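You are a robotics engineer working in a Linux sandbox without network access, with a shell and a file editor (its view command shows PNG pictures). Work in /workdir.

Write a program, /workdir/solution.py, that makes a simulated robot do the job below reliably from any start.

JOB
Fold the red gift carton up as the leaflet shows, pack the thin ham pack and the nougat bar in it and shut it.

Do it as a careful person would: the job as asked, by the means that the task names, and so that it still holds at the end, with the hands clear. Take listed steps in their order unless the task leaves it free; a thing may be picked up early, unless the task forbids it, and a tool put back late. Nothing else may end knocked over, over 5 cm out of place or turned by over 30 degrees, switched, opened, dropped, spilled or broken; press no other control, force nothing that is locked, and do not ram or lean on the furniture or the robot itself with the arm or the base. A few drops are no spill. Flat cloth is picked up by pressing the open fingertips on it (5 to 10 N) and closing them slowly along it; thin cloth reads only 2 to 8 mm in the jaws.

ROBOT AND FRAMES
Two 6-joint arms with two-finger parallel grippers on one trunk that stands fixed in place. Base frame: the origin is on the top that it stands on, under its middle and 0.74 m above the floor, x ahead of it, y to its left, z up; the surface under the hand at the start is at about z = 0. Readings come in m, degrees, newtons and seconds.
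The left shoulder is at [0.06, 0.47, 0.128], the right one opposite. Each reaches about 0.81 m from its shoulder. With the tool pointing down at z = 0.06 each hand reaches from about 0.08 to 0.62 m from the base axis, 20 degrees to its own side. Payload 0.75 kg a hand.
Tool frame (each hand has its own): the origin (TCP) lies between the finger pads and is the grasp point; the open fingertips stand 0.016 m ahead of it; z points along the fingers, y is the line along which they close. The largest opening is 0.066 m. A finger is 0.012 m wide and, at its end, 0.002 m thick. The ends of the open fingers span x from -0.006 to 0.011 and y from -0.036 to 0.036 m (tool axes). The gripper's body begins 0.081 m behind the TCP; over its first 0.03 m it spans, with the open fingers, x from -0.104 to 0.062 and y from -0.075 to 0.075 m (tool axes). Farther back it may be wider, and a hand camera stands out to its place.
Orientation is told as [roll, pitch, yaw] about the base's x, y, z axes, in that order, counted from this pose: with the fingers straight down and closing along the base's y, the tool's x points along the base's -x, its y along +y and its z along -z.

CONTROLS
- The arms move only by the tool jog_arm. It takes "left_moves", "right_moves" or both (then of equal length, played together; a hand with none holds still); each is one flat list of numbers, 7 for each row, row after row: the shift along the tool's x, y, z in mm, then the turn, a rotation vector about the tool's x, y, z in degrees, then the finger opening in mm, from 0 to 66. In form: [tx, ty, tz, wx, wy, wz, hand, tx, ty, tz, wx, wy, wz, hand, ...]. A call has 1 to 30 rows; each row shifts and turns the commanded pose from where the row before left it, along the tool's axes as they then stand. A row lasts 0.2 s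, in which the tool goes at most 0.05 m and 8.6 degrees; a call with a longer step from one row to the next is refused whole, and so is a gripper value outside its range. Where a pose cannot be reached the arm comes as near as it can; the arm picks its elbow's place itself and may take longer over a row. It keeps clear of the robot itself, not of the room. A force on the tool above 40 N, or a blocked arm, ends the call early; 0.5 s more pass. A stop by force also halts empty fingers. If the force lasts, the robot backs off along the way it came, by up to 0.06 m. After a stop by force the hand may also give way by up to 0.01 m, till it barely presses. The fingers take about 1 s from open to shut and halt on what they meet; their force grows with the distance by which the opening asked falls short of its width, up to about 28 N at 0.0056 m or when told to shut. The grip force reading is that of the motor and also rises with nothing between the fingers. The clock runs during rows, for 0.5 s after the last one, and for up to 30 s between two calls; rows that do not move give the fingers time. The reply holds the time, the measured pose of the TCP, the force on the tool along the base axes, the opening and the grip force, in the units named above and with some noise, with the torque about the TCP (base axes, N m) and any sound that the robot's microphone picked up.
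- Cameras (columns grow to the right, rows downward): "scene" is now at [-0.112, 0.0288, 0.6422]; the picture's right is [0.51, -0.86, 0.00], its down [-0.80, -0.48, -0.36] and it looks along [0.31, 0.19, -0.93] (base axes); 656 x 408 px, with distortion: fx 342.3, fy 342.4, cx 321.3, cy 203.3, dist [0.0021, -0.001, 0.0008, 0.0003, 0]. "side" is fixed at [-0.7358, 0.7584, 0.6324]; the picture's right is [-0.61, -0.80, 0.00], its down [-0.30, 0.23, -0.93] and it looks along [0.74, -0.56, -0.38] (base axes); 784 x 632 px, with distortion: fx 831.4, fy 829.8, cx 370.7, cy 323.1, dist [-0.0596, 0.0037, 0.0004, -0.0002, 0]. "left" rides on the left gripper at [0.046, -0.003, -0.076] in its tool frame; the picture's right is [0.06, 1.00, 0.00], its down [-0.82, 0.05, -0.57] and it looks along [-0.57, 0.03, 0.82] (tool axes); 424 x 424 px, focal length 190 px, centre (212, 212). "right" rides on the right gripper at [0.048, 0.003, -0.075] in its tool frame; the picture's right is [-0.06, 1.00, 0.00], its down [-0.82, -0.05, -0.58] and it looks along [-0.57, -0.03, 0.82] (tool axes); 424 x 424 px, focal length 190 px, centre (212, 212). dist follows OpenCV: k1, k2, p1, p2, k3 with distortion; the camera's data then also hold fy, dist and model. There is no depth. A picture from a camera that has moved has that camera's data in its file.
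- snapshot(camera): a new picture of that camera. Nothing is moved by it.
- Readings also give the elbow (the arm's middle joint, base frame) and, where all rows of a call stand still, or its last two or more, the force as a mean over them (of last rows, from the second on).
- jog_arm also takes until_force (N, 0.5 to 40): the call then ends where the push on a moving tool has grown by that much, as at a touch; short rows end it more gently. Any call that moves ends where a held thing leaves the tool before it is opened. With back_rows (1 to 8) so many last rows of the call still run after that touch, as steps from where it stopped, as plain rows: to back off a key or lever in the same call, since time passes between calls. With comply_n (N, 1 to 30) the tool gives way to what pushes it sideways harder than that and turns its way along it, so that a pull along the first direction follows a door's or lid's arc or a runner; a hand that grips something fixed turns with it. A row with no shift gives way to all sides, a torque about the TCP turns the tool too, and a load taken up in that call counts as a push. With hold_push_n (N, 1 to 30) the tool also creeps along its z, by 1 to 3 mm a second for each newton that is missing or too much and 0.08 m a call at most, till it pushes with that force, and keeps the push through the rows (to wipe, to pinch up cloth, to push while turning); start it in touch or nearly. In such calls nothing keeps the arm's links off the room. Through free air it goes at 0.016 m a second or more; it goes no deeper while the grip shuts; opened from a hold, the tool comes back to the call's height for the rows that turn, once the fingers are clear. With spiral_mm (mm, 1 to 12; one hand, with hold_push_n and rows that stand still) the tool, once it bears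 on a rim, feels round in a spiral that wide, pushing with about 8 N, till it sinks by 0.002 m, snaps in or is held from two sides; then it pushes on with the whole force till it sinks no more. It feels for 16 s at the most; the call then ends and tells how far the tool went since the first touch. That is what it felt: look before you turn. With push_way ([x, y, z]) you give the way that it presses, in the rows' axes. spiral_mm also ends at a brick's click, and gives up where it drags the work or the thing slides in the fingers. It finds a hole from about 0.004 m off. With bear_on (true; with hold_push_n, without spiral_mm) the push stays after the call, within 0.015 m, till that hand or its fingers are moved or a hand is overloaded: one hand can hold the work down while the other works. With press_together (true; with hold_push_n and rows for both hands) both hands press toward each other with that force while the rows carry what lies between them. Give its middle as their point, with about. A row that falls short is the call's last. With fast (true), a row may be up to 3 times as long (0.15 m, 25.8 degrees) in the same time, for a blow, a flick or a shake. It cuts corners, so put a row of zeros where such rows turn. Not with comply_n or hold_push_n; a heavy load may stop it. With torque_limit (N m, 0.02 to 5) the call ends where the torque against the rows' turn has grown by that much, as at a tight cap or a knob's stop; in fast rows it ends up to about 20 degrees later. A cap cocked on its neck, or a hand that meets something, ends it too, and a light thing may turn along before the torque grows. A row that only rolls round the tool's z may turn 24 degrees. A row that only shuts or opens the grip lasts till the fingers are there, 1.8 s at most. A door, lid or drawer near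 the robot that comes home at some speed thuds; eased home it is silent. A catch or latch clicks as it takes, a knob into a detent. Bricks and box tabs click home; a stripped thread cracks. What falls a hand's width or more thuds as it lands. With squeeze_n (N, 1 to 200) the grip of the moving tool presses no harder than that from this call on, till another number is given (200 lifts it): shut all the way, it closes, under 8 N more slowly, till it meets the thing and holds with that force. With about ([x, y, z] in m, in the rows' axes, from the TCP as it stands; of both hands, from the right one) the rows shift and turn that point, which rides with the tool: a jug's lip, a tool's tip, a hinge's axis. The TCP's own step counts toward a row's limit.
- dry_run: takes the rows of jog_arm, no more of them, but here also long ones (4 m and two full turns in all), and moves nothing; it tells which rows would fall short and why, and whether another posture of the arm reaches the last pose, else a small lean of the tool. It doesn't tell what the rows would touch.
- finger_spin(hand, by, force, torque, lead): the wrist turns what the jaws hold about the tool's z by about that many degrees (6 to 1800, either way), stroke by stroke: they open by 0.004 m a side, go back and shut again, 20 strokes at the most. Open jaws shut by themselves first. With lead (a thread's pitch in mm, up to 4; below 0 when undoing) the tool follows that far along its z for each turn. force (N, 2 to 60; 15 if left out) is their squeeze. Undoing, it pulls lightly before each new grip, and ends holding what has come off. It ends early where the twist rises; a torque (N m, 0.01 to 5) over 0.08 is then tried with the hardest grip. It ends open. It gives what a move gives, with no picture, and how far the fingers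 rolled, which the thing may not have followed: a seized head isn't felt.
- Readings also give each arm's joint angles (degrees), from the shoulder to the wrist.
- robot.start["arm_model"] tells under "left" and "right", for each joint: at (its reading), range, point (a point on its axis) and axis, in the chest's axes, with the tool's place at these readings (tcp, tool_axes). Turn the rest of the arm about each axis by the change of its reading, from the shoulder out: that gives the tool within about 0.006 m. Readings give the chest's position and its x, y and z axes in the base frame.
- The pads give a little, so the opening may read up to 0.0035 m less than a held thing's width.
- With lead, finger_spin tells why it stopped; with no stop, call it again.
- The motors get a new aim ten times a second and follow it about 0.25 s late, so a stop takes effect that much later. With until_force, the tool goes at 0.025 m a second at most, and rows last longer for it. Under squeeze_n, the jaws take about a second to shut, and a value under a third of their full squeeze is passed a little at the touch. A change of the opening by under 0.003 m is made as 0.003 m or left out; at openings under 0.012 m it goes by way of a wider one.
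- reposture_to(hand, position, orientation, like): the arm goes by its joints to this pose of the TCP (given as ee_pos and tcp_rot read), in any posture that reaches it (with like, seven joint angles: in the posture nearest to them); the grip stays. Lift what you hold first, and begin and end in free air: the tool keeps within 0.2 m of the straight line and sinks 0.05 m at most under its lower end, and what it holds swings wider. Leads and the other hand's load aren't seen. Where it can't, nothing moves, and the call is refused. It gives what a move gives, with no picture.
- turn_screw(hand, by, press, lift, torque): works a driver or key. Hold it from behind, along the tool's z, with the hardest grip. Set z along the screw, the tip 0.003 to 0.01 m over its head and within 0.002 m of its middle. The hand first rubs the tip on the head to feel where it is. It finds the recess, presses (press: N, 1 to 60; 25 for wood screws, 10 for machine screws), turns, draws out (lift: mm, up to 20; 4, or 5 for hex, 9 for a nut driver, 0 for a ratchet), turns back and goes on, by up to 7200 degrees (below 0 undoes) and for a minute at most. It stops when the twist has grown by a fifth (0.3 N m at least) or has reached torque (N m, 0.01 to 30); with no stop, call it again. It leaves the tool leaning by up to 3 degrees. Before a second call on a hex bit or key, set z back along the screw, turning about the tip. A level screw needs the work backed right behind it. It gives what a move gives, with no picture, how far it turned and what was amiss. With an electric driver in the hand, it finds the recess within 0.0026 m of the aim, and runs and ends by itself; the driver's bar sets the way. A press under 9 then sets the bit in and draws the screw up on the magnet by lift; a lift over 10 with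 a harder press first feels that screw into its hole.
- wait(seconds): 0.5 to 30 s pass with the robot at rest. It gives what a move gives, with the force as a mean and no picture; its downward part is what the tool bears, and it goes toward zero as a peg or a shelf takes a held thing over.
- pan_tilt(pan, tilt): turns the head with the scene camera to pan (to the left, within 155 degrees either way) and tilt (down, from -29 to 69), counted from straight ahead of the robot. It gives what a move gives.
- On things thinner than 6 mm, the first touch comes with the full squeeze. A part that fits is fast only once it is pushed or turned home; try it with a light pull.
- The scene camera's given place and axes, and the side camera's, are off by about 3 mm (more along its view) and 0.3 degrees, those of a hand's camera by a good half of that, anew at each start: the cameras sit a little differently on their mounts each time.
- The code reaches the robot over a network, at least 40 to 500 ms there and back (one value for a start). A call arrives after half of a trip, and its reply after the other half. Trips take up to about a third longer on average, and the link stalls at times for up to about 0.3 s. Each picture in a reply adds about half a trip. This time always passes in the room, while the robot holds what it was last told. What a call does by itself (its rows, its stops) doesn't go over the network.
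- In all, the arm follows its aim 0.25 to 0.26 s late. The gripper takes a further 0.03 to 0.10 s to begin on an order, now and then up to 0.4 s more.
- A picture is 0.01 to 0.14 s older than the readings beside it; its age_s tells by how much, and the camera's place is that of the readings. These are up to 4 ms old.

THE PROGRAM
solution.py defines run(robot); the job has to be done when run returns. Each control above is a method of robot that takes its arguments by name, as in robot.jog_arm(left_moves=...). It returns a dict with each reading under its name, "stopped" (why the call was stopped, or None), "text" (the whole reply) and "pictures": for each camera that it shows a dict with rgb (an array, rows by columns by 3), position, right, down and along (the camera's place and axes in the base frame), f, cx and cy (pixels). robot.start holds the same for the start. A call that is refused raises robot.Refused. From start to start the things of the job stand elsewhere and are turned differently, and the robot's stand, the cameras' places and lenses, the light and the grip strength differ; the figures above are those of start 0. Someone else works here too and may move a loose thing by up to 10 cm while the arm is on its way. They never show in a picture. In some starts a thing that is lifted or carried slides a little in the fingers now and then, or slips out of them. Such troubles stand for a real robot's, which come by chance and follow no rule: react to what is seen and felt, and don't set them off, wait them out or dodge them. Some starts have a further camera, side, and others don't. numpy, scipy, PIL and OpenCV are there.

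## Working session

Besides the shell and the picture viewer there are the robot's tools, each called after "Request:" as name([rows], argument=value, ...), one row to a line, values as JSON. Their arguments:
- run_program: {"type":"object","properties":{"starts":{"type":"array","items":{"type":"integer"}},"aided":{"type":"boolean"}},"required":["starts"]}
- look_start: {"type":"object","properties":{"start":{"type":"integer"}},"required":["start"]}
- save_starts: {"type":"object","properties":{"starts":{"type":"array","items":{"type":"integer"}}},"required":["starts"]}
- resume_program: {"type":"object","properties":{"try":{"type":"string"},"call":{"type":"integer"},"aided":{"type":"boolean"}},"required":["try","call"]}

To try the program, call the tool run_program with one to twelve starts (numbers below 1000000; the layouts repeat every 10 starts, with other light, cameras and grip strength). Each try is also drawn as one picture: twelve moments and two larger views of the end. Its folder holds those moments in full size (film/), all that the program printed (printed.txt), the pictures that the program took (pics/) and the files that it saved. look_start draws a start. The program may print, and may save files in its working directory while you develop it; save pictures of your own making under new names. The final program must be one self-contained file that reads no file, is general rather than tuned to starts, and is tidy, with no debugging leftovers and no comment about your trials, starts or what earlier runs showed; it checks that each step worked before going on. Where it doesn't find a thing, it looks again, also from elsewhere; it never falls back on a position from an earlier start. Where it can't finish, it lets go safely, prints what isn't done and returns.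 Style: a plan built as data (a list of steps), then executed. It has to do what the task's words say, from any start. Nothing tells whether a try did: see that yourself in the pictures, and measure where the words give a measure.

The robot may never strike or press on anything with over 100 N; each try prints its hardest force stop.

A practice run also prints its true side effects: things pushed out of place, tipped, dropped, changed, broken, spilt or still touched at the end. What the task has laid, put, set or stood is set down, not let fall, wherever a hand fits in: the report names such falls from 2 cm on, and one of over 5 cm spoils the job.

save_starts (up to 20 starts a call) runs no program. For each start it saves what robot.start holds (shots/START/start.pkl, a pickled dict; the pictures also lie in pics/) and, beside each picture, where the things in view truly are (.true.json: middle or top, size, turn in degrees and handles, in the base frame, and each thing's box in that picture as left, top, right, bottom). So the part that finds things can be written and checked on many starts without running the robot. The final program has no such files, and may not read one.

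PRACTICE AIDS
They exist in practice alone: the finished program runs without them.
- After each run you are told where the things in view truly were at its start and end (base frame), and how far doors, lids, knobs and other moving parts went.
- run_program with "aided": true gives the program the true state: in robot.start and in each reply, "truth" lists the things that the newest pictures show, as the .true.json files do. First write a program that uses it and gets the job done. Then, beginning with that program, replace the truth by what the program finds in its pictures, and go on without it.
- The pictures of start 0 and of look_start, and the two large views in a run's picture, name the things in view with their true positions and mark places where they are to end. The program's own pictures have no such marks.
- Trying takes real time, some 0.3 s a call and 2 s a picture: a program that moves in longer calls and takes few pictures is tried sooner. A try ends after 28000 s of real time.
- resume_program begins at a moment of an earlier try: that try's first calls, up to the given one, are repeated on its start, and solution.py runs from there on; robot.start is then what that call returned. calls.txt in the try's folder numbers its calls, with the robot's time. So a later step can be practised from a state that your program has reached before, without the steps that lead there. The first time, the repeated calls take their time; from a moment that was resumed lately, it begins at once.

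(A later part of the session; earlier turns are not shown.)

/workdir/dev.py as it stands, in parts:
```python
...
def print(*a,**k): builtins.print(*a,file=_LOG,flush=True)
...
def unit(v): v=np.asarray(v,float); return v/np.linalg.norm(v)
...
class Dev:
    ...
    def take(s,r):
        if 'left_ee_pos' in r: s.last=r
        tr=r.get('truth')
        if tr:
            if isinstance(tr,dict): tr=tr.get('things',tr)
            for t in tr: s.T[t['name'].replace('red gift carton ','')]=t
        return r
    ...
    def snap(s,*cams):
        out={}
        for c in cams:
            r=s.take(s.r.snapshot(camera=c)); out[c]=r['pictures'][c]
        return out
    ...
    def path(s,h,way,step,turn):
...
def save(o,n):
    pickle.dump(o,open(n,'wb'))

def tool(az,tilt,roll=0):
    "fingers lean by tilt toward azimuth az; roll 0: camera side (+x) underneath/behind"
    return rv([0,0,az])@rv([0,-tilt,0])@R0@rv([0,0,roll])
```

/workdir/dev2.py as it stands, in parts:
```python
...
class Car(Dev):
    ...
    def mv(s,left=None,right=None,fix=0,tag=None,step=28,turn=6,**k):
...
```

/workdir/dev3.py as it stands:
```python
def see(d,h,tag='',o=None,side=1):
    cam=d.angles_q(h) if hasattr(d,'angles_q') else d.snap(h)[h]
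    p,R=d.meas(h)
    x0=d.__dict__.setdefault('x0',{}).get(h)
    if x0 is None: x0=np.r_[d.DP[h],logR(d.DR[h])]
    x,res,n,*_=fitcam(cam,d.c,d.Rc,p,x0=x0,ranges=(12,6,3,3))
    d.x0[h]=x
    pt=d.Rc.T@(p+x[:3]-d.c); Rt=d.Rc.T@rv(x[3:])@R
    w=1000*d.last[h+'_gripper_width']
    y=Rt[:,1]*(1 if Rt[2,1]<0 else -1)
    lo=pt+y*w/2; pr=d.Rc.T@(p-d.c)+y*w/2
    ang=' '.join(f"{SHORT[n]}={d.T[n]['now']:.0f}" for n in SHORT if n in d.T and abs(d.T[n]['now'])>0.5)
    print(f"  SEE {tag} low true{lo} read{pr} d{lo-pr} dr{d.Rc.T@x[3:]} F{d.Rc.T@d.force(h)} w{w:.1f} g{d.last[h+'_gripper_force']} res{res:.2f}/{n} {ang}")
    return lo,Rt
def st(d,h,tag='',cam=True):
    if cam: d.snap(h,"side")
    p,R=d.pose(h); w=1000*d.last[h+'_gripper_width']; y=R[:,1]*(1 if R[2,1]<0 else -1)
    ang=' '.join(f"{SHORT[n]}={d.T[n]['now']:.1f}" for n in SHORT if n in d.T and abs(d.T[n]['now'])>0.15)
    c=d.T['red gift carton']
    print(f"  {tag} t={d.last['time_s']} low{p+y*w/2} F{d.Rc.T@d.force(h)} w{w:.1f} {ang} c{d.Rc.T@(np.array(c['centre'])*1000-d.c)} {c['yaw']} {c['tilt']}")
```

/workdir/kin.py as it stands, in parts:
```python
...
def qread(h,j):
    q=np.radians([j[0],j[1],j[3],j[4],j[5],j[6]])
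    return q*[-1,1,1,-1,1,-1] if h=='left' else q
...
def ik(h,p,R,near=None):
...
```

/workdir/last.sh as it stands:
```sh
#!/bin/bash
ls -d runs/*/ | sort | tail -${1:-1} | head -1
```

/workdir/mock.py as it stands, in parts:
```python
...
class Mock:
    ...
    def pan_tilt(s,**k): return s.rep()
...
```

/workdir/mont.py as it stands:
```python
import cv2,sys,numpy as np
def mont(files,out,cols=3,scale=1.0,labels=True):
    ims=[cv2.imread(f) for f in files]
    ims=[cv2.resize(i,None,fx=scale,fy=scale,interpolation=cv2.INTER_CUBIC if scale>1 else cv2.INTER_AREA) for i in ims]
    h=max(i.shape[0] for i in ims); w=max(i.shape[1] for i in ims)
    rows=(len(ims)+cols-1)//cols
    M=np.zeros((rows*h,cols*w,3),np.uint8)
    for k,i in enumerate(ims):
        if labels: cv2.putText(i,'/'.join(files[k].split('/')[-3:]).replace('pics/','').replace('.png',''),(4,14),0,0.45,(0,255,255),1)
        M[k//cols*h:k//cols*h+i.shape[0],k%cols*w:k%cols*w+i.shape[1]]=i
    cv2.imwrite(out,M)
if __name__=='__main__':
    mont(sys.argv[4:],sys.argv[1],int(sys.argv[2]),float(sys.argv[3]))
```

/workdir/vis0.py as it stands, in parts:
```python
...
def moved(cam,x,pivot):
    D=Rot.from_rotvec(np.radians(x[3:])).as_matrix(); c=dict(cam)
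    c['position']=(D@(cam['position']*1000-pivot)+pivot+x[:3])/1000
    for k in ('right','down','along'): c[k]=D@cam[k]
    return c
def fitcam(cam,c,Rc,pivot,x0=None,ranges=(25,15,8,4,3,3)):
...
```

View /workdir/v/a.png

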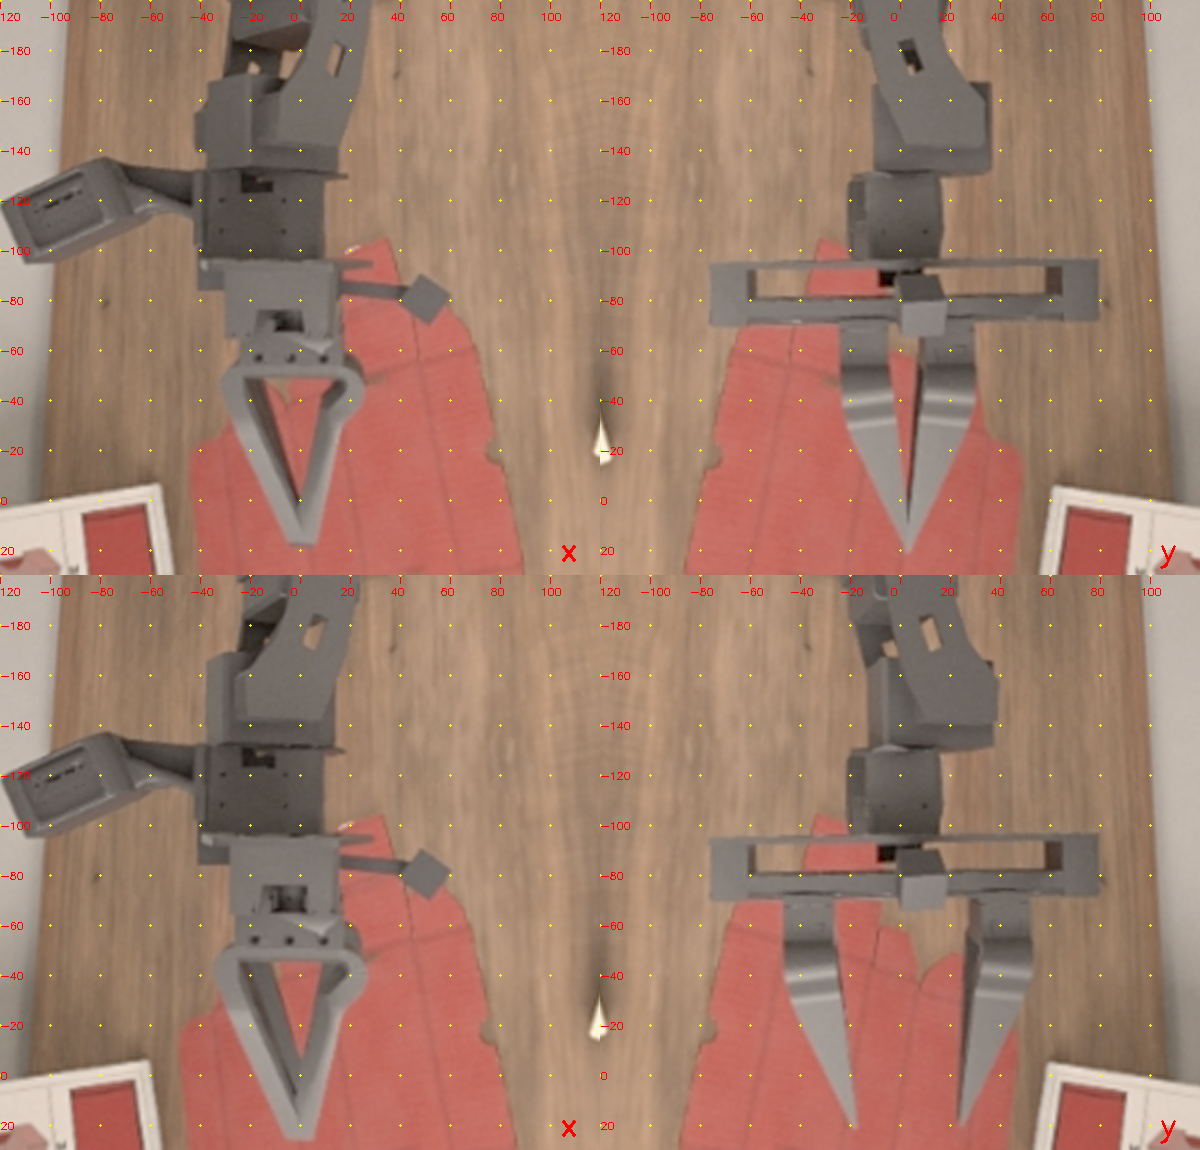

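```bash
cd /workdir
for g in egl osmesa; do MUJOCO_GL=$g timeout 60 python3 -c "
import mujoco
m=mujoco.MjModel.from_xml_string('<mujoco><worldbody><light pos=\"0 0 1\"/><geom size=\".1\"/></worldbody></mujoco>'); d=mujoco.MjData(m); mujoco.mj_forward(m,d)
r=mujoco.Renderer(m,100,100); r.update_scene(d); print(r.render().mean())" 2>&1 | tail -1; done; python3 - <<'EOF'
import json
for c in ('scene','left','right','side'):
    for t in json.load(open(f'/workdir/shots/0/pics/000_{c}.true.json'))['things']:
        if 'tuck' in t['name'] or 'lid' in t['name'] or 'churr' in t['name']: print(c,t)
EOF
```

```text
AttributeError: 'NoneType' object has no attribute 'eglQueryString'
AttributeError: 'NoneType' object has no attribute 'glGetError'
scene {'name': 'red gift carton right lid wing', 'centre': [0.469, -0.062, 0.002], 'handles': [[0.48, -0.077, 0.002]], 'moves': 'turns', 'axis': [-0.98, -0.18, 0.0], 'pivot': [0.464, -0.043, 0.002], 'now': 0.0, 'shut_open': [90.0, 0.0], 'box': [477, 102, 502, 129]}
scene {'name': 'red gift carton lid', 'centre': [0.452, 0.03, 0.002], 'moves': 'turns', 'axis': [0.18, -0.98, 0.0], 'pivot': [0.411, 0.023, 0.002], 'now': -0.0, 'shut_open': [90.0, 0.0], 'box': [410, 80, 484, 129]}
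scene {'name': 'red gift carton left lid wing', 'centre': [0.435, 0.122, 0.002], 'handles': [[0.441, 0.14, 0.002]], 'moves': 'turns', 'axis': [0.98, 0.18, 0.0], 'pivot': [0.437, 0.103, 0.002], 'now': 0.0, 'shut_open': [90.0, 0.0], 'box': [396, 83, 419, 108]}
left {'name': 'red gift carton right lid wing', 'centre': [0.469, -0.062, 0.002], 'handles': [[0.48, -0.077, 0.002]], 'moves': 'turns', 'axis': [-0.98, -0.18, 0.0], 'pivot': [0.464, -0.043, 0.002], 'now': 0.0, 'shut_open': [90.0, 0.0], 'box': [0, 173, 8, 183]}
left {'name': 'red gift carton lid', 'centre': [0.452, 0.03, 0.002], 'moves': 'turns', 'axis': [0.18, -0.98, 0.0], 'pivot': [0.411, 0.023, 0.002], 'now': -0.0, 'shut_open': [90.0, 0.0], 'box': [0, 121, 87, 187]}
left {'name': 'red gift carton left lid wing', 'centre': [0.435, 0.122, 0.002], 'handles': [[0.441, 0.14, 0.002]], 'moves': 'turns', 'axis': [0.98, 0.18, 0.0], 'pivot': [0.437, 0.103, 0.002], 'now': 0.0, 'shut_open': [90.0, 0.0], 'box': [59, 123, 104, 170]}
right {'name': 'red gift carton right lid wing', 'centre': [0.469, -0.062, 0.002], 'handles': [[0.48, -0.077, 0.002]], 'moves': 'turns', 'axis': [-0.98, -0.18, 0.0], 'pivot': [0.464, -0.043, 0.002], 'now': 0.0, 'shut_open': [90.0, 0.0], 'box': [224, 172, 249, 206]}
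right {'name': 'red gift carton lid', 'centre': [0.452, 0.03, 0.002], 'moves': 'turns', 'axis': [0.18, -0.98, 0.0], 'pivot': [0.411, 0.023, 0.002], 'now': -0.0, 'shut_open': [90.0, 0.0], 'box': [243, 150, 333, 209]}
right {'name': 'red gift carton left lid wing', 'centre': [0.435, 0.122, 0.002], 'handles': [[0.441, 0.14, 0.002]], 'moves': 'turns', 'axis': [0.98, 0.18, 0.0], 'pivot': [0.437, 0.103, 0.002], 'now': 0.0, 'shut_open': [90.0, 0.0], 'box': [331, 150, 358, 175]}
side {'name': 'red gift carton right lid wing', 'centre': [0.469, -0.062, 0.002], 'handles': [[0.48, -0.077, 0.002]], 'moves': 'turns', 'axis': [-0.98, -0.18, 0.0], 'pivot': [0.464, -0.043, 0.002], 'now': 0.0, 'shut_open': [90.0, 0.0], 'box': [310, 336, 341, 352]}
side {'name': 'red gift carton lid', 'centre': [0.452, 0.03, 0.002], 'moves': 'turns', 'axis': [0.18, -0.98, 0.0], 'pivot': [0.411, 0.023, 0.002], 'now': -0.0, 'shut_open': [90.0, 0.0], 'box': [246, 340, 337, 378]}
side {'name': 'red gift carton left lid wing', 'centre': [0.435, 0.122, 0.002], 'handles': [[0.441, 0.14, 0.002]], 'moves': 'turns', 'axis': [0.98, 0.18, 0.0], 'pivot': [0.437, 0.103, 0.002], 'now': 0.0, 'shut_open': [90.0, 0.0], 'box': [235, 365, 276, 381]}
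```

```bash
cd /workdir; python3 - <<'EOF'
import pickle,cv2,numpy as np
from vis0 import *
# best view of the leaflet from the saved starts
S=pickle.load(open('shots/0/start.pkl','rb'))
print(S['pictures']['left'].keys())
import glob
print(sorted(glob.glob('runs/002_start0/pics/*.png'))[:40])
EOF
```

```text
dict_keys(['position', 'right', 'down', 'along', 'f', 'cx', 'cy', 'age_s', 'rgb'])
['runs/002_start0/pics/000_left.png', 'runs/002_start0/pics/000_right.png', 'runs/002_start0/pics/000_scene.png', 'runs/002_start0/pics/000_side.png', 'runs/002_start0/pics/002_left.png', 'runs/002_start0/pics/007_scene.png', 'runs/002_start0/pics/009_left.png']
```

```bash
cd /workdir; python3 mont.py v/a.png 2 2 runs/002_start0/pics/002_left.png runs/002_start0/pics/009_left.png; grep -l tuck shots/*/pics/*.true.json | head -3; python3 - <<'EOF'
import json,glob
for f in sorted(glob.glob('/workdir/shots/*/pics/*.true.json')):
    T={t['name']:t for t in json.load(open(f))['things']}
    if 'red gift carton tuck flap' in T and 'red gift carton' in T: print(f,T['red gift carton tuck flap'],T['red gift carton']); break
EOF
```

```text
shots/1/pics/000_left.true.json
shots/1/pics/000_right.true.json
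shots/1/pics/000_scene.true.json
/workdir/shots/1/pics/000_left.true.json {'name': 'red gift carton tuck flap', 'centre': [0.366, -0.011, 0.002], 'handles': [[0.374, -0.024, 0.002]], 'moves': 'turns', 'axis': [-0.84, -0.55, 0.0], 'pivot': [0.353, 0.008, 0.002], 'now': -0.0, 'shut_open': [90.0, 0.0], 'box': [0, 115, 61, 178]} {'name': 'red gift carton', 'centre': [0.255, 0.159, 0.002], 'size': [0.171, 0.087, 0.003], 'yaw': -147.0, 'tilt': 0, 'foot_top_z': [0.0, 0.003], 'box': [33, 13, 149, 150]}
```

View /workdir/v/a.png

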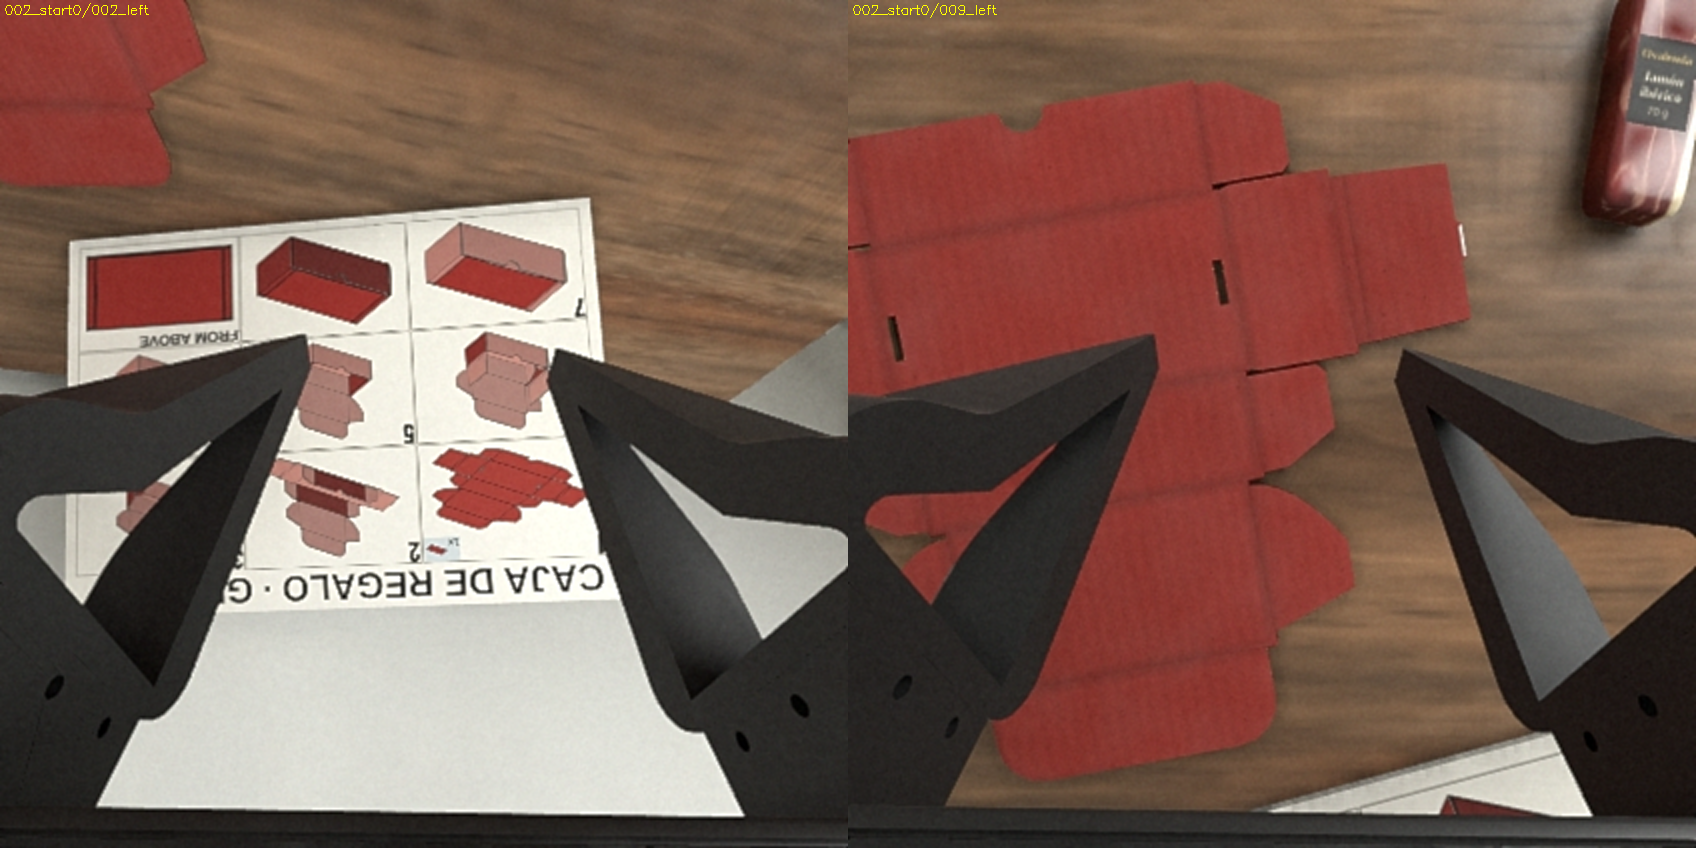

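```bash
cd /workdir; cat > e14.py <<'EOF'
def run(robot):
    d=Car(robot); d.take(robot.pan_tilt(pan=0,tilt=58)); d.verb=False
    rng=np.random.default_rng(1); out=[]; sc=d.snap('scene')['scene']
    park={'left':[-230,0,220],'right':[230,0,220]}
    for h,s,az in (('right',1,180),('left',-1,0)):
        oth='left' if h=='right' else 'right'
        d.mv(**{oth:[dict(p=[-s*300,-20,200])]})
        n=0
        while n<22:
            R=tool(az+rng.uniform(-50,50),rng.uniform(0,50),rng.uniform(-130,130))
            aim=np.array([s*rng.uniform(0,110),rng.uniform(-40,120),0])
            look=R@[-.57,0,.82]; look=unit(look+R@[.45,0,.3])
            if look[2]>-.55: continue
            z=rng.uniform(140,260); c=aim+look*(z/look[2]); p=c-R@[46-3,0,-76-16]
            if p[2]<45: continue
            try: d.mv(**{h:[dict(p=p,R=R,o=66),dict(n=2)]})
            except RuntimeError: continue
            out.append((h,{k:v for k,v in d.last.items() if k.startswith(h)},d.snap(h)[h])); n+=1
        d.mv(**{h:[dict(p=[s*200,0,150],R=tool(az,20,0))]})
    save((out,d.T,sc,robot.start.get('arm_model')),'cal.pkl')
    d.mv(left=[dict(p=[-60,0,60],R=tool(0,20,0),o=0)]); d.mv(left=[dict(p=[-60,0,15])],fix=1)
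    for f in (3,8):
        p=d.tg['left'][0]; d.mv(left=[dict(p=[p[0],p[1],7]),dict(F=[0,0,-f],n=2)]); st(d,'left','down',0); d.snap('scene')
        d.mv(left=[dict(p=[p[0],p[1]-40,7],n=8)]); d.snap('scene'); st(d,'left','drag',0)
        d.mv(left=[dict(p=[p[0]+30,p[1]-40,7],n=8)]); d.snap('scene'); st(d,'left','drag',0)
        d.mv(left=[dict(p=[p[0],p[1],7],n=8)]); d.snap('scene'); st(d,'left','drag',0)
EOF
./mk.sh kin.py dev.py dev2.py vis0.py dev3.py e14.py; python3 mock.py
```

```text
mock ok 113 calls 209 s
```

Request:
run_program(starts=[0,10,20], aided=true)

```text
start 0: the program ran to its end; ended at 237 s after 114 calls; force stops 0; side effects: gift is still touched; picture: runs/027_start0/film.png
truly, at the start (base frame, m): red gift carton middle [0.316, 0.006, 0.002], turned -80.0 degrees; thin ham pack middle [0.217, 0.285, 0.009], turned -9.0 degrees; red gift carton inside top [0.32, 0.006, 0.003], turned -80.0 degrees; nougat bar middle [0.104, -0.055, 0.008], turned 67.0 degrees; red gift carton right outer wall middle [0.336, -0.105, 0.002], turned to -0.0 degrees (shut 90.0, open 0.0); red gift carton right wall top middle [0.341, -0.135, 0.002], turned to -0.0 degrees (shut 90.0, open 0.0); red gift carton right inner wall middle [0.346, -0.163, 0.002], turned to -0.0 degrees (shut 90.0, open 0.0); red gift carton right back ear middle [0.401, -0.082, 0.002], turned to 0.0 degrees (shut 90.0, open 0.0); red gift carton right front ear middle [0.267, -0.106, 0.002], turned to -0.0 degrees (shut 90.0, open 0.0); red gift carton back wall middle [0.385, 0.018, 0.002], turned to -0.0 degrees (shut 90.0, open 0.0); red gift carton front wall middle [0.247, -0.007, 0.002], turned to 0.0 degrees (shut 90.0, open 0.0); gift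 box leaflet middle [0.626, 0.24, 0.133], turned -75.0 degrees; red gift carton right lid wing middle [0.469, -0.062, 0.002], turned to 0.0 degrees (shut 90.0, open 0.0); red gift carton lid middle [0.452, 0.03, 0.002], turned to -0.0 degrees (shut 90.0, open 0.0); red gift carton left inner wall middle [0.286, 0.174, 0.002], turned to -0.0 degrees (shut 90.0, open 0.0); red gift carton left lid wing middle [0.435, 0.122, 0.002], turned to 0.0 degrees (shut 90.0, open 0.0)
truly, at the end (base frame, m): red gift carton middle [0.313, -0.009, 0.002], turned -81.0 degrees; thin ham pack middle [0.217, 0.285, 0.009], turned -9.0 degrees; red gift carton inside top [0.317, -0.009, 0.003], turned -81.0 degrees; nougat bar middle [0.104, -0.055, 0.008], turned 67.0 degrees; red gift carton left outer wall middle [0.295, 0.102, 0.002], turned to 0.0 degrees (shut 90.0, open 0.0); red gift carton left wall top middle [0.29, 0.131, 0.002], turned to -0.0 degrees (shut 90.0, open 0.0); red gift carton left back ear middle [0.364, 0.101, 0.002], turned to 0.1 degrees (shut 90.0, open 0.0); red gift carton left front ear middle [0.229, 0.08, 0.002], turned to 0.0 degrees (shut 90.0, open 0.0); red gift carton left inner wall middle [0.286, 0.16, 0.002], turned to -0.0 degrees (shut 90.0, open 0.0); red gift carton back wall middle [0.382, 0.002, 0.002], turned to 0.0 degrees (shut 90.0, open 0.0); red gift carton front wall middle [0.244, -0.02, 0.002], turned to 0.1 degrees (shut 90.0, open 0.0); red gift carton left lid wing middle [0.435, 0.104, 0.002], turned to 0.1 degrees (shut 90.0, open 0.0); red gift carton lid middle [0.449, 0.012, 0.002], turned to -0.0 degrees (shut 90.0, open 0.0); red gift carton right outer wall middle [0.33, -0.12, 0.002], turned to 0.0 degrees (shut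 90.0, open 0.0); red gift carton right back ear middle [0.396, -0.098, 0.002], turned to 0.5 degrees (shut 90.0, open 0.0); red gift carton right front ear middle [0.261, -0.12, 0.002], turned to 0.0 degrees (shut 90.0, open 0.0)
truly, parts that move: red gift carton right outer wall turns from 90 (shut) to 0 (open) degrees: -0 at the start, -0 to 0.2 on the way, 0 at the end; red gift carton right wall top turns from 90 (shut) to 0 (open) degrees: -0 at the start, -0 to -0 on the way, -0 at the end; red gift carton right inner wall turns from 90 (shut) to 0 (open) degrees: -0 at the start, -0 to -0 on the way, -0 at the end; red gift carton right back ear turns from 90 (shut) to 0 (open) degrees: 0 at the start, 0 to 0.5 on the way, 0.5 at the end; red gift carton right front ear turns from 90 (shut) to 0 (open) degrees: -0 at the start, -0 to -0 on the way, 0 at the end; red gift carton back wall turns from 90 (shut) to 0 (open) degrees: -0 at the start, -0 to -0 on the way, 0 at the end; red gift carton front wall turns from 90 (shut) to 0 (open) degrees: 0 at the start, 0 to 0.1 on the way, 0.1 at the end; red gift carton right lid wing turns from 90 (shut) to 0 (open) degrees: 0 at the start, 0 to 0 on the way, 0 at the end

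start 10: the program ran to its end; ended at 216 s after 114 calls; force stops 0; side effects: gift is still touched; picture: runs/027_start10/film.png
truly, at the start (base frame, m): red gift carton middle [0.316, 0.006, 0.002], turned -80.0 degrees; thin ham pack middle [0.217, 0.285, 0.009], turned -9.0 degrees; red gift carton inside top [0.32, 0.006, 0.003], turned -80.0 degrees; nougat bar middle [0.104, -0.055, 0.008], turned 67.0 degrees; red gift carton front wall middle [0.247, -0.007, 0.002], turned to 0.0 degrees (shut 90.0, open 0.0); red gift carton right front ear middle [0.267, -0.106, 0.002], turned to -0.0 degrees (shut 90.0, open 0.0); red gift carton right outer wall middle [0.336, -0.105, 0.002], turned to -0.0 degrees (shut 90.0, open 0.0); red gift carton left inner wall middle [0.286, 0.174, 0.002], turned to -0.0 degrees (shut 90.0, open 0.0); red gift carton left wall top middle [0.291, 0.146, 0.002], turned to -0.0 degrees (shut 90.0, open 0.0); red gift carton back wall middle [0.385, 0.018, 0.002], turned to -0.0 degrees (shut 90.0, open 0.0); red gift carton left back ear middle [0.365, 0.117, 0.002], turned to 0.0 degrees (shut 90.0, open 0.0); red gift carton right wall top middle [0.341, -0.135, 0.002], turned to -0.0 degrees (shut 90.0, open 0.0); red gift carton right back ear middle [0.401, -0.082, 0.002], turned to 0.0 degrees (shut 90.0, open 0.0); red gift carton left outer wall middle [0.296, 0.116, 0.002], turned to -0.0 degrees (shut 90.0, open 0.0); red gift carton left front ear middle [0.231, 0.093, 0.002], turned to -0.0 degrees (shut 90.0, open 0.0); red gift carton left lid wing middle [0.435, 0.122, 0.002], turned to 0.0 degrees (shut 90.0, open 0.0)
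truly, at the end (base frame, m): red gift carton middle [0.313, -0.009, 0.002], turned -81.0 degrees; thin ham pack middle [0.217, 0.285, 0.009], turned -9.0 degrees; red gift carton inside top [0.316, -0.008, 0.003], turned -81.0 degrees; nougat bar middle [0.104, -0.055, 0.008], turned 67.0 degrees; red gift carton left outer wall middle [0.295, 0.102, 0.002], turned to 0.0 degrees (shut 90.0, open 0.0); red gift carton left wall top middle [0.29, 0.132, 0.002], turned to -0.0 degrees (shut 90.0, open 0.0); red gift carton left back ear middle [0.364, 0.101, 0.002], turned to 0.1 degrees (shut 90.0, open 0.0); red gift carton left front ear middle [0.229, 0.08, 0.002], turned to 0.0 degrees (shut 90.0, open 0.0); red gift carton left inner wall middle [0.286, 0.16, 0.002], turned to -0.0 degrees (shut 90.0, open 0.0); red gift carton back wall middle [0.382, 0.002, 0.002], turned to 0.0 degrees (shut 90.0, open 0.0); red gift carton front wall middle [0.244, -0.02, 0.002], turned to 0.2 degrees (shut 90.0, open 0.0); red gift carton left lid wing middle [0.435, 0.105, 0.002], turned to 0.0 degrees (shut 90.0, open 0.0); red gift carton lid middle [0.449, 0.012, 0.002], turned to 0.0 degrees (shut 90.0, open 0.0); red gift carton right outer wall middle [0.33, -0.12, 0.002], turned to 0.0 degrees (shut 90.0, open 0.0); red gift carton right back ear middle [0.396, -0.098, 0.002], turned to 0.0 degrees (shut 90.0, open 0.0); red gift carton right front ear middle [0.261, -0.119, 0.002], turned to 0.0 degrees (shut 90.0, open 0.0)
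truly, parts that move: red gift carton front wall turns from 90 (shut) to 0 (open) degrees: 0 at the start, 0 to 0.2 on the way, 0.2 at the end; red gift carton right front ear turns from 90 (shut) to 0 (open) degrees: -0 at the start, -0 to -0 on the way, 0 at the end; red gift carton right outer wall turns from 90 (shut) to 0 (open) degrees: -0 at the start, -0 to 0.2 on the way, 0 at the end; red gift carton left inner wall turns from 90 (shut) to 0 (open) degrees: -0 at the start, -0 to -0 on the way, -0 at the end; red gift carton left wall top turns from 90 (shut) to 0 (open) degrees: -0 at the start, -0 to -0 on the way, -0 at the end; red gift carton back wall turns from 90 (shut) to 0 (open) degrees: -0 at the start, -0 to -0 on the way, 0 at the end; red gift carton left back ear turns from 90 (shut) to 0 (open) degrees: 0 at the start, 0 to 0.1 on the way, 0.1 at the end; red gift carton right wall top turns from 90 (shut) to 0 (open) degrees: -0 at the start, -0 to -0 on the way, -0 at the end

start 20: the program ran to its end; ended at 250 s after 114 calls; force stops 0; side effects: gift is still touched; picture: runs/027_start20/film.png
truly, at the start (base frame, m): red gift carton middle [0.316, 0.006, 0.002], turned -80.0 degrees; thin ham pack middle [0.217, 0.285, 0.009], turned -9.0 degrees; red gift carton inside top [0.32, 0.006, 0.003], turned -80.0 degrees; nougat bar middle [0.104, -0.055, 0.008], turned 67.0 degrees; red gift carton right outer wall middle [0.336, -0.105, 0.002], turned to -0.0 degrees (shut 90.0, open 0.0); red gift carton right back ear middle [0.401, -0.082, 0.002], turned to 0.0 degrees (shut 90.0, open 0.0); red gift carton right wall top middle [0.341, -0.135, 0.002], turned to -0.0 degrees (shut 90.0, open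 0.0); red gift carton back wall middle [0.385, 0.018, 0.002], turned to -0.0 degrees (shut 90.0, open 0.0); red gift carton right front ear middle [0.267, -0.106, 0.002], turned to -0.0 degrees (shut 90.0, open 0.0); red gift carton right inner wall middle [0.346, -0.163, 0.002], turned to -0.0 degrees (shut 90.0, open 0.0); red gift carton front wall middle [0.247, -0.007, 0.002], turned to 0.0 degrees (shut 90.0, open 0.0); red gift carton right lid wing middle [0.469, -0.062, 0.002], turned to 0.0 degrees (shut 90.0, open 0.0); red gift carton lid middle [0.452, 0.03, 0.002], turned to -0.0 degrees (shut 90.0, open 0.0); red gift carton left inner wall middle [0.286, 0.174, 0.002], turned to -0.0 degrees (shut 90.0, open 0.0); red gift carton left wall top middle [0.291, 0.146, 0.002], turned to -0.0 degrees (shut 90.0, open 0.0); red gift carton left back ear middle [0.365, 0.117, 0.002], turned to 0.0 degrees (shut 90.0, open 0.0)
truly, at the end (base frame, m): red gift carton middle [0.309, -0.008, 0.002], turned -81.0 degrees; thin ham pack middle [0.217, 0.285, 0.009], turned -9.0 degrees; red gift carton inside top [0.313, -0.008, 0.003], turned -81.0 degrees; nougat bar middle [0.104, -0.055, 0.008], turned 67.0 degrees; red gift carton left outer wall middle [0.292, 0.103, 0.002], turned to 0.0 degrees (shut 90.0, open 0.0); red gift carton left wall top middle [0.287, 0.132, 0.002], turned to -0.0 degrees (shut 90.0, open 0.0); red gift carton left back ear middle [0.361, 0.102, 0.002], turned to 0.1 degrees (shut 90.0, open 0.0); red gift carton left front ear middle [0.226, 0.081, 0.002], turned to 0.1 degrees (shut 90.0, open 0.0); red gift carton back wall middle [0.378, 0.003, 0.002], turned to 0.0 degrees (shut 90.0, open 0.0); red gift carton front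 wall middle [0.24, -0.019, 0.002], turned to 0.2 degrees (shut 90.0, open 0.0); red gift carton left inner wall middle [0.282, 0.161, 0.002], turned to -0.0 degrees (shut 90.0, open 0.0); red gift carton left lid wing middle [0.431, 0.106, 0.002], turned to 0.0 degrees (shut 90.0, open 0.0); red gift carton lid middle [0.446, 0.013, 0.002], turned to 0.0 degrees (shut 90.0, open 0.0); red gift carton right outer wall middle [0.327, -0.119, 0.002], turned to 0.0 degrees (shut 90.0, open 0.0); red gift carton right back ear middle [0.392, -0.097, 0.002], turned to 0.5 degrees (shut 90.0, open 0.0); red gift carton right front ear middle [0.257, -0.118, 0.002], turned to 0.0 degrees (shut 90.0, open 0.0)
truly, parts that move: red gift carton right outer wall turns from 90 (shut) to 0 (open) degrees: -0 at the start, -0 to 0.4 on the way, 0 at the end; red gift carton right back ear turns from 90 (shut) to 0 (open) degrees: 0 at the start, 0 to 0.5 on the way, 0.5 at the end; red gift carton right wall top turns from 90 (shut) to 0 (open) degrees: -0 at the start, -0 to -0 on the way, -0 at the end; red gift carton back wall turns from 90 (shut) to 0 (open) degrees: -0 at the start, -0 to -0 on the way, 0 at the end; red gift carton right front ear turns from 90 (shut) to 0 (open) degrees: -0 at the start, -0 to -0 on the way, 0 at the end; red gift carton right inner wall turns from 90 (shut) to 0 (open) degrees: -0 at the start, -0 to -0 on the way, -0 at the end; red gift carton front wall turns from 90 (shut) to 0 (open) degrees: 0 at the start, 0 to 0.2 on the way, 0.2 at the end; red gift carton right lid wing turns from 90 (shut) to 0 (open) degrees: 0 at the start, 0 to 0 on the way, 0 at the end
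```

```bash
cd /workdir; for i in 3 2 1; do cat $(./last.sh $i)log.txt | cut -c1-150; done; cat $(./last.sh)pics/000_left.json
```

```text
  down t=218.3 low[-59.9   3.8   9.1] F[ 0.1 -1.4  8.3] w0.0  c[1.2 0.8 2. ] -80.0 0
  drag t=221.1 low[-60.9 -26.1  10.1] F[1.4 4.4 3.8] w0.0  c[  1.6 -19.6   2. ] -77.0 0
  drag t=223.8 low[-28.8 -31.4   9.8] F[-7.  -1.4 11.5] w0.0 Rbe=0.4 Ro=0.2 c[ 29.5 -22.5   2. ] -76.0 0
  drag t=226.6 low[-54.6  -2.9   9.3] F[ 3.3 -1.2  4.7] w0.0 Rbe=0.4 c[ 9.7 -2.7  2. ] -80.0 0
  down t=228.4 low[-55.   -2.5   9.3] F[ 5.1 -0.6  8.4] w0.0 Rbe=0.4 c[ 9.7 -2.7  2. ] -80.0 0
  drag t=231.1 low[-61.2 -23.1   9.9] F[1.3 4.9 9.5] w0.0 Rbe=0.4 c[  4.9 -18.1   2. ] -79.0 0
  drag t=233.9 low[-32.3 -28.4   9.5] F[-9.7 -0.4 16.1] w0.0 Rbe=0.5 Ro=0.2 c[ 31.9 -20.8   2. ] -78.0 0
  drag t=236.7 low[-55.6  -6.9   9.3] F[ 4.5 -1.5  9. ] w0.0 Rbe=0.5 c[14.3 -5.6  2. ] -81.0 0
  down t=199.8 low[-60.    4.    9.2] F[-0.1 -1.5  9.5] w0.0  c[2.1 0.6 2. ] -80.0 0
  drag t=202.2 low[-60.8 -27.2   9.9] F[3.2 4.5 5.3] w0.0  c[  2.3 -21.7   2. ] -77.0 0
  drag t=204.5 low[-31.7 -30.9  10.1] F[-6.4 -0.8  7.9] w0.0  c[ 27.4 -23.1   2. ] -76.0 0
  drag t=206.9 low[-55.7  -2.1   9.7] F[ 2.7 -1.8  5.2] w0.0  c[ 9.5 -3.7  2. ] -80.0 0
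  down t=208.3 low[-56.3  -1.6   9.4] F[ 5.5 -1.1  7.3] w0.0  c[ 9.5 -3.7  2. ] -80.0 0
  drag t=210.7 low[-62.  -22.4  10.1] F[2.5 6.4 6.9] w0.0  c[  4.9 -18.1   2. ] -79.0 0
  drag t=213.1 low[-32.7 -27.    9.7] F[-8.  -0.7 15.7] w0.0 F=0.2 Ro=0.2 c[ 32.8 -21.    2. ] -78.0 0
  drag t=215.4 low[-55.4  -6.5   9.5] F[ 5.5 -2.2  7.7] w0.0 F=0.2 c[14.1 -6.5  2. ] -81.0 0
  down t=229.1 low[-58.7   2.1   9. ] F[-1.9 -2.8 12.8] w0.0  c[ 1.  -0.2  2. ] -80.0 0
  drag t=232.1 low[-57.8 -26.8  10.1] F[1.  4.2 6.1] w0.0  c[  2.3 -21.7   2. ] -77.0 0
  drag t=235.1 low[-28.  -32.7   9.7] F[-7.5  0.3  9.9] w0.0 F=0.2 Rbe=0.4 Ro=0.2 c[ 28.2 -24.3   2. ] -77.0 0
  drag t=238.1 low[-53.5  -2.9   9.6] F[ 5.3 -0.1  2.1] w0.0 F=0.2 Rbe=0.4 c[ 9.3 -4.7  2. ] -80.0 0
  down t=240.1 low[-54.   -2.3   9.2] F[ 5.7 -0.1  6.7] w0.0 F=0.2 Rbe=0.4 c[ 8.3 -4.5  2. ] -80.0 0
  drag t=243.2 low[-59.7 -24.5   9.8] F[2.1 5.6 7.3] w0.0 F=0.2 Rbe=0.4 c[  4.2 -22.1   2. ] -79.0 0
  drag t=246.2 low[-30.4 -29.2   9.7] F[-8.9 -0.  16.2] w0.0 F=0.2 Rbe=0.5 Ro=0.4 c[ 31.2 -24.8   2. ] -78.0 0
  drag t=249.3 low[-53.3  -8.4   9.4] F[ 3.7 -3.3  8.2] w0.0 F=0.2 Rbe=0.5 c[12.6 -9.3  2. ] -81.0 0
{"position": [0.2592, 0.1769, 0.3389], "right": [-0.0542, 0.9984, 0.0173], "down": [0.8252, 0.0351, 0.5638], "along": [0.5623, 0.0449, -0.8258], "f": 190.1, "cx": 212.0, "cy": 212.0, "age_s": 0.046}
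```

```bash
cd /workdir
cat > cal1.py <<'EOF'
import pickle,numpy as np,os,sys
from kin import *
from vis0 import *
np.set_printoptions(precision=2,suppress=True,linewidth=200)
R0=np.diag([-1.,1,-1])
rv=lambda v:Rot.from_rotvec(np.radians(v)).as_matrix()
lg=lambda R:np.degrees(Rot.from_matrix(R).as_rotvec())
c=np.array([316,6,0.]);Rc=rv([0,0,-80])
def load(n):
    f=f'/tmp/cal{n}.pkl'
    if os.path.exists(f): return pickle.load(open(f,'rb'))
    out,T,sc,am=pickle.load(open(f'runs/027_start{n}/cal.pkl','rb')); D=[]
    for h,r,cam in out:
        p=np.array(r[h+'_ee_pos'])*1000;R=Rot.from_euler('xyz',r[h+'_tcp_rot'],degrees=True).as_matrix()@R0
        q=ik(h,p,R,qread(h,r[h+'_joint angles']))
        try: x,res,nn,*_=fitcam(cam,c,Rc,p,ranges=(30,20,12,6,3,3))
        except Exception as e: continue
        m=moved(cam,x,p); A=lambda k:np.column_stack([k['right'],k['down'],k['along']])
        D.append(dict(h=h,q=q,p=p,R=R,x=x,res=res,n=nn,cp=m['position']*1000,cR=A(m),mp=R.T@(cam['position']*1000-p),mR=R.T@A(cam),cam=cam))
    pickle.dump(D,open(f,'wb')); return D
if __name__=='__main__':
  for n in (0,10,20):
    D=load(n)
    for d in D[::4]: print(n,d['h'],np.degrees(d['q']).round(),d['x'],round(d['res'],2),d['n'],d['mp'])
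EOF
python3 cal1.py
```

```text
0 right [ 13.   2. 117.  52.  69. 154.] [-1.58 -1.89  4.17 -0.07  0.89 -1.61] 0.27 213 [ 47.81   2.16 -75.92]
0 right [46. 29. 62. 11. 83. 23.] [ 1.68  3.17  3.08  0.51  0.45 -1.34] 0.22 188 [ 46.64   3.27 -76.16]
0 right [ 40. -10. 124.  26.  40.  30.] [ 1.07  0.02  3.27  0.73  0.2  -1.72] 0.15 198 [ 46.87   3.73 -75.92]
0 right [ 39.  49.  40.  30.  94. -18.] [ 4.49  2.51  0.52  1.05  1.11 -0.92] 0.21 175 [ 46.95   3.13 -76.25]
0 right [ 61.  23.  75.  -1.  71. -58.] [-1.71  1.9   2.72  1.02  1.01 -0.98] 0.17 172 [ 47.25   2.29 -76.02]
0 right [ 29.  15.  77.  34.  84. -83.] [ 2.22  3.27  5.95  0.35  1.12 -0.93] 0.3 260 [ 46.9    2.36 -75.83]
0 left [-57.  18.  84.  10.  65.  58.] [ 2.83 10.7   1.3   1.65  2.67 -2.22] 0.19 253 [ 45.96  -3.03 -75.62]
0 left [ -9.  23.  76. -44.  97. 124.] [ 4.5   6.6   8.98 -3.33 -0.37 -2.95] 0.18 290 [ 46.68  -2.97 -75.88]
0 left [-58.   2. 122.  50.  24. -22.] [ 7.3  15.1  -1.65  2.89  0.25  0.42] 0.18 193 [ 46.37  -3.08 -75.77]
0 left [-49.  14. 101. -19.  53.  58.] [ 1.76  9.11  4.11 -0.01  1.77 -2.59] 0.16 159 [ 46.08  -2.88 -75.65]
0 left [-35. -11. 118. -19.  44. -81.] [ 2.21  2.79  3.77  0.46  1.26 -2.38] 0.19 174 [ 46.87  -2.72 -75.7 ]
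10 right [ 14.   3. 117.  52.  69. 154.] [ 3.22 -0.7   3.13 -0.2   1.56 -1.86] 0.35 210 [ 45.99   2.05 -76.56]
10 right [46. 30. 61. 11. 83. 23.] [-0.16  3.48  1.75  0.7   0.4  -1.82] 0.24 188 [ 46.92   3.09 -76.82]
10 right [ 40. -10. 124.  26.  40.  30.] [-0.4   2.66  2.42  0.92  0.23 -2.19] 0.15 200 [ 46.54   2.94 -76.95]
10 right [ 39.  49.  40.  30.  95. -17.] [ 2.92  1.44 -0.18  1.15  1.25 -1.43] 0.19 175 [ 46.69   3.41 -76.47]
10 right [ 61.  23.  75.  -1.  72. -58.] [ 0.36 -0.26  0.9   1.11  1.23 -1.4 ] 0.17 168 [ 46.15   3.14 -77.13]
10 right [ 29.  15.  78.  34.  84. -83.] [ 3.27  1.62  3.25  0.44  1.54 -1.29] 0.32 262 [ 46.11   3.21 -76.83]
10 left [-57.  18.  83.   9.  66.  58.] [ 3.01  7.64 -2.14  1.78  2.63 -2.1 ] 0.22 244 [ 46.51  -2.9  -75.57]
10 left [ -9.  23.  76. -45.  97. 123.] [ 2.29  2.73  8.47 -3.09 -0.43 -2.92] 0.21 291 [ 46.83  -2.89 -75.82]
10 left [-58.   2. 122.  49.  24. -21.] [ 9.82 11.74 -3.08  2.91  0.44  0.47] 0.21 189 [ 46.98  -2.69 -75.62]
10 left [-49.  14. 101. -19.  53.  58.] [ 1.86  5.3   1.57  0.2   1.78 -2.49] 0.19 160 [ 46.73  -2.66 -75.73]
10 left [-34. -10. 118. -20.  44. -80.] [ 3.28  2.55 -0.06  0.37  1.3  -2.37] 0.22 172 [ 46.14  -3.03 -75.78]
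20 right [ 13.   2. 117.  52.  69. 154.] [ 2.41  0.34  4.32  0.02  0.73 -1.5 ] 0.26 214 [ 46.36   2.7  -76.88]
20 right [46. 29. 61. 11. 83. 23.] [-1.34  2.73  1.59  0.6   0.33 -1.37] 0.29 193 [ 46.38   2.68 -76.9 ]
20 right [ 40. -10. 124.  26.  40.  30.] [-2.12  2.69  1.8   0.7   0.02 -1.85] 0.18 203 [ 45.98   2.71 -77.14]
20 right [ 39.  50.  39.  30.  95. -17.] [ 1.89  0.93  0.    1.13  0.81 -1.06] 0.23 176 [ 46.82   2.75 -76.84]
20 right [ 61.  23.  75.  -1.  71. -58.] [ 2.42 -0.98  2.34  1.08  1.32 -0.79] 0.18 172 [ 46.73   2.98 -76.85]
20 right [ 29.  15.  77.  34.  84. -82.] [ 3.25  1.92  3.17  0.53  1.   -1.05] 0.31 263 [ 46.5    2.87 -77.13]
20 left [-57.  18.  83.   9.  66.  59.] [ 2.92  7.25 -1.21  1.73  2.69 -2.38] 0.36 249 [ 46.72  -3.15 -75.51]
20 left [ -9.  23.  76. -45.  97. 124.] [ 3.09  2.18  9.25 -3.17 -0.38 -3.1 ] 0.2 290 [ 46.85  -3.25 -76.03]
20 left [-58.   2. 123.  50.  24. -22.] [ 9.85 12.16 -2.49  2.93  0.29  0.27] 0.2 191 [ 46.65  -2.89 -76.15]
20 left [-49.  14. 101. -20.  53.  58.] [ 2.24  5.57  2.18  0.05  1.76 -2.69] 0.14 155 [ 46.59  -2.93 -75.82]
20 left [-35. -11. 118. -20.  44. -82.] [ 3.33  3.3   0.49  0.57  1.23 -2.54] 0.16 176 [ 46.37  -2.64 -75.71]
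```

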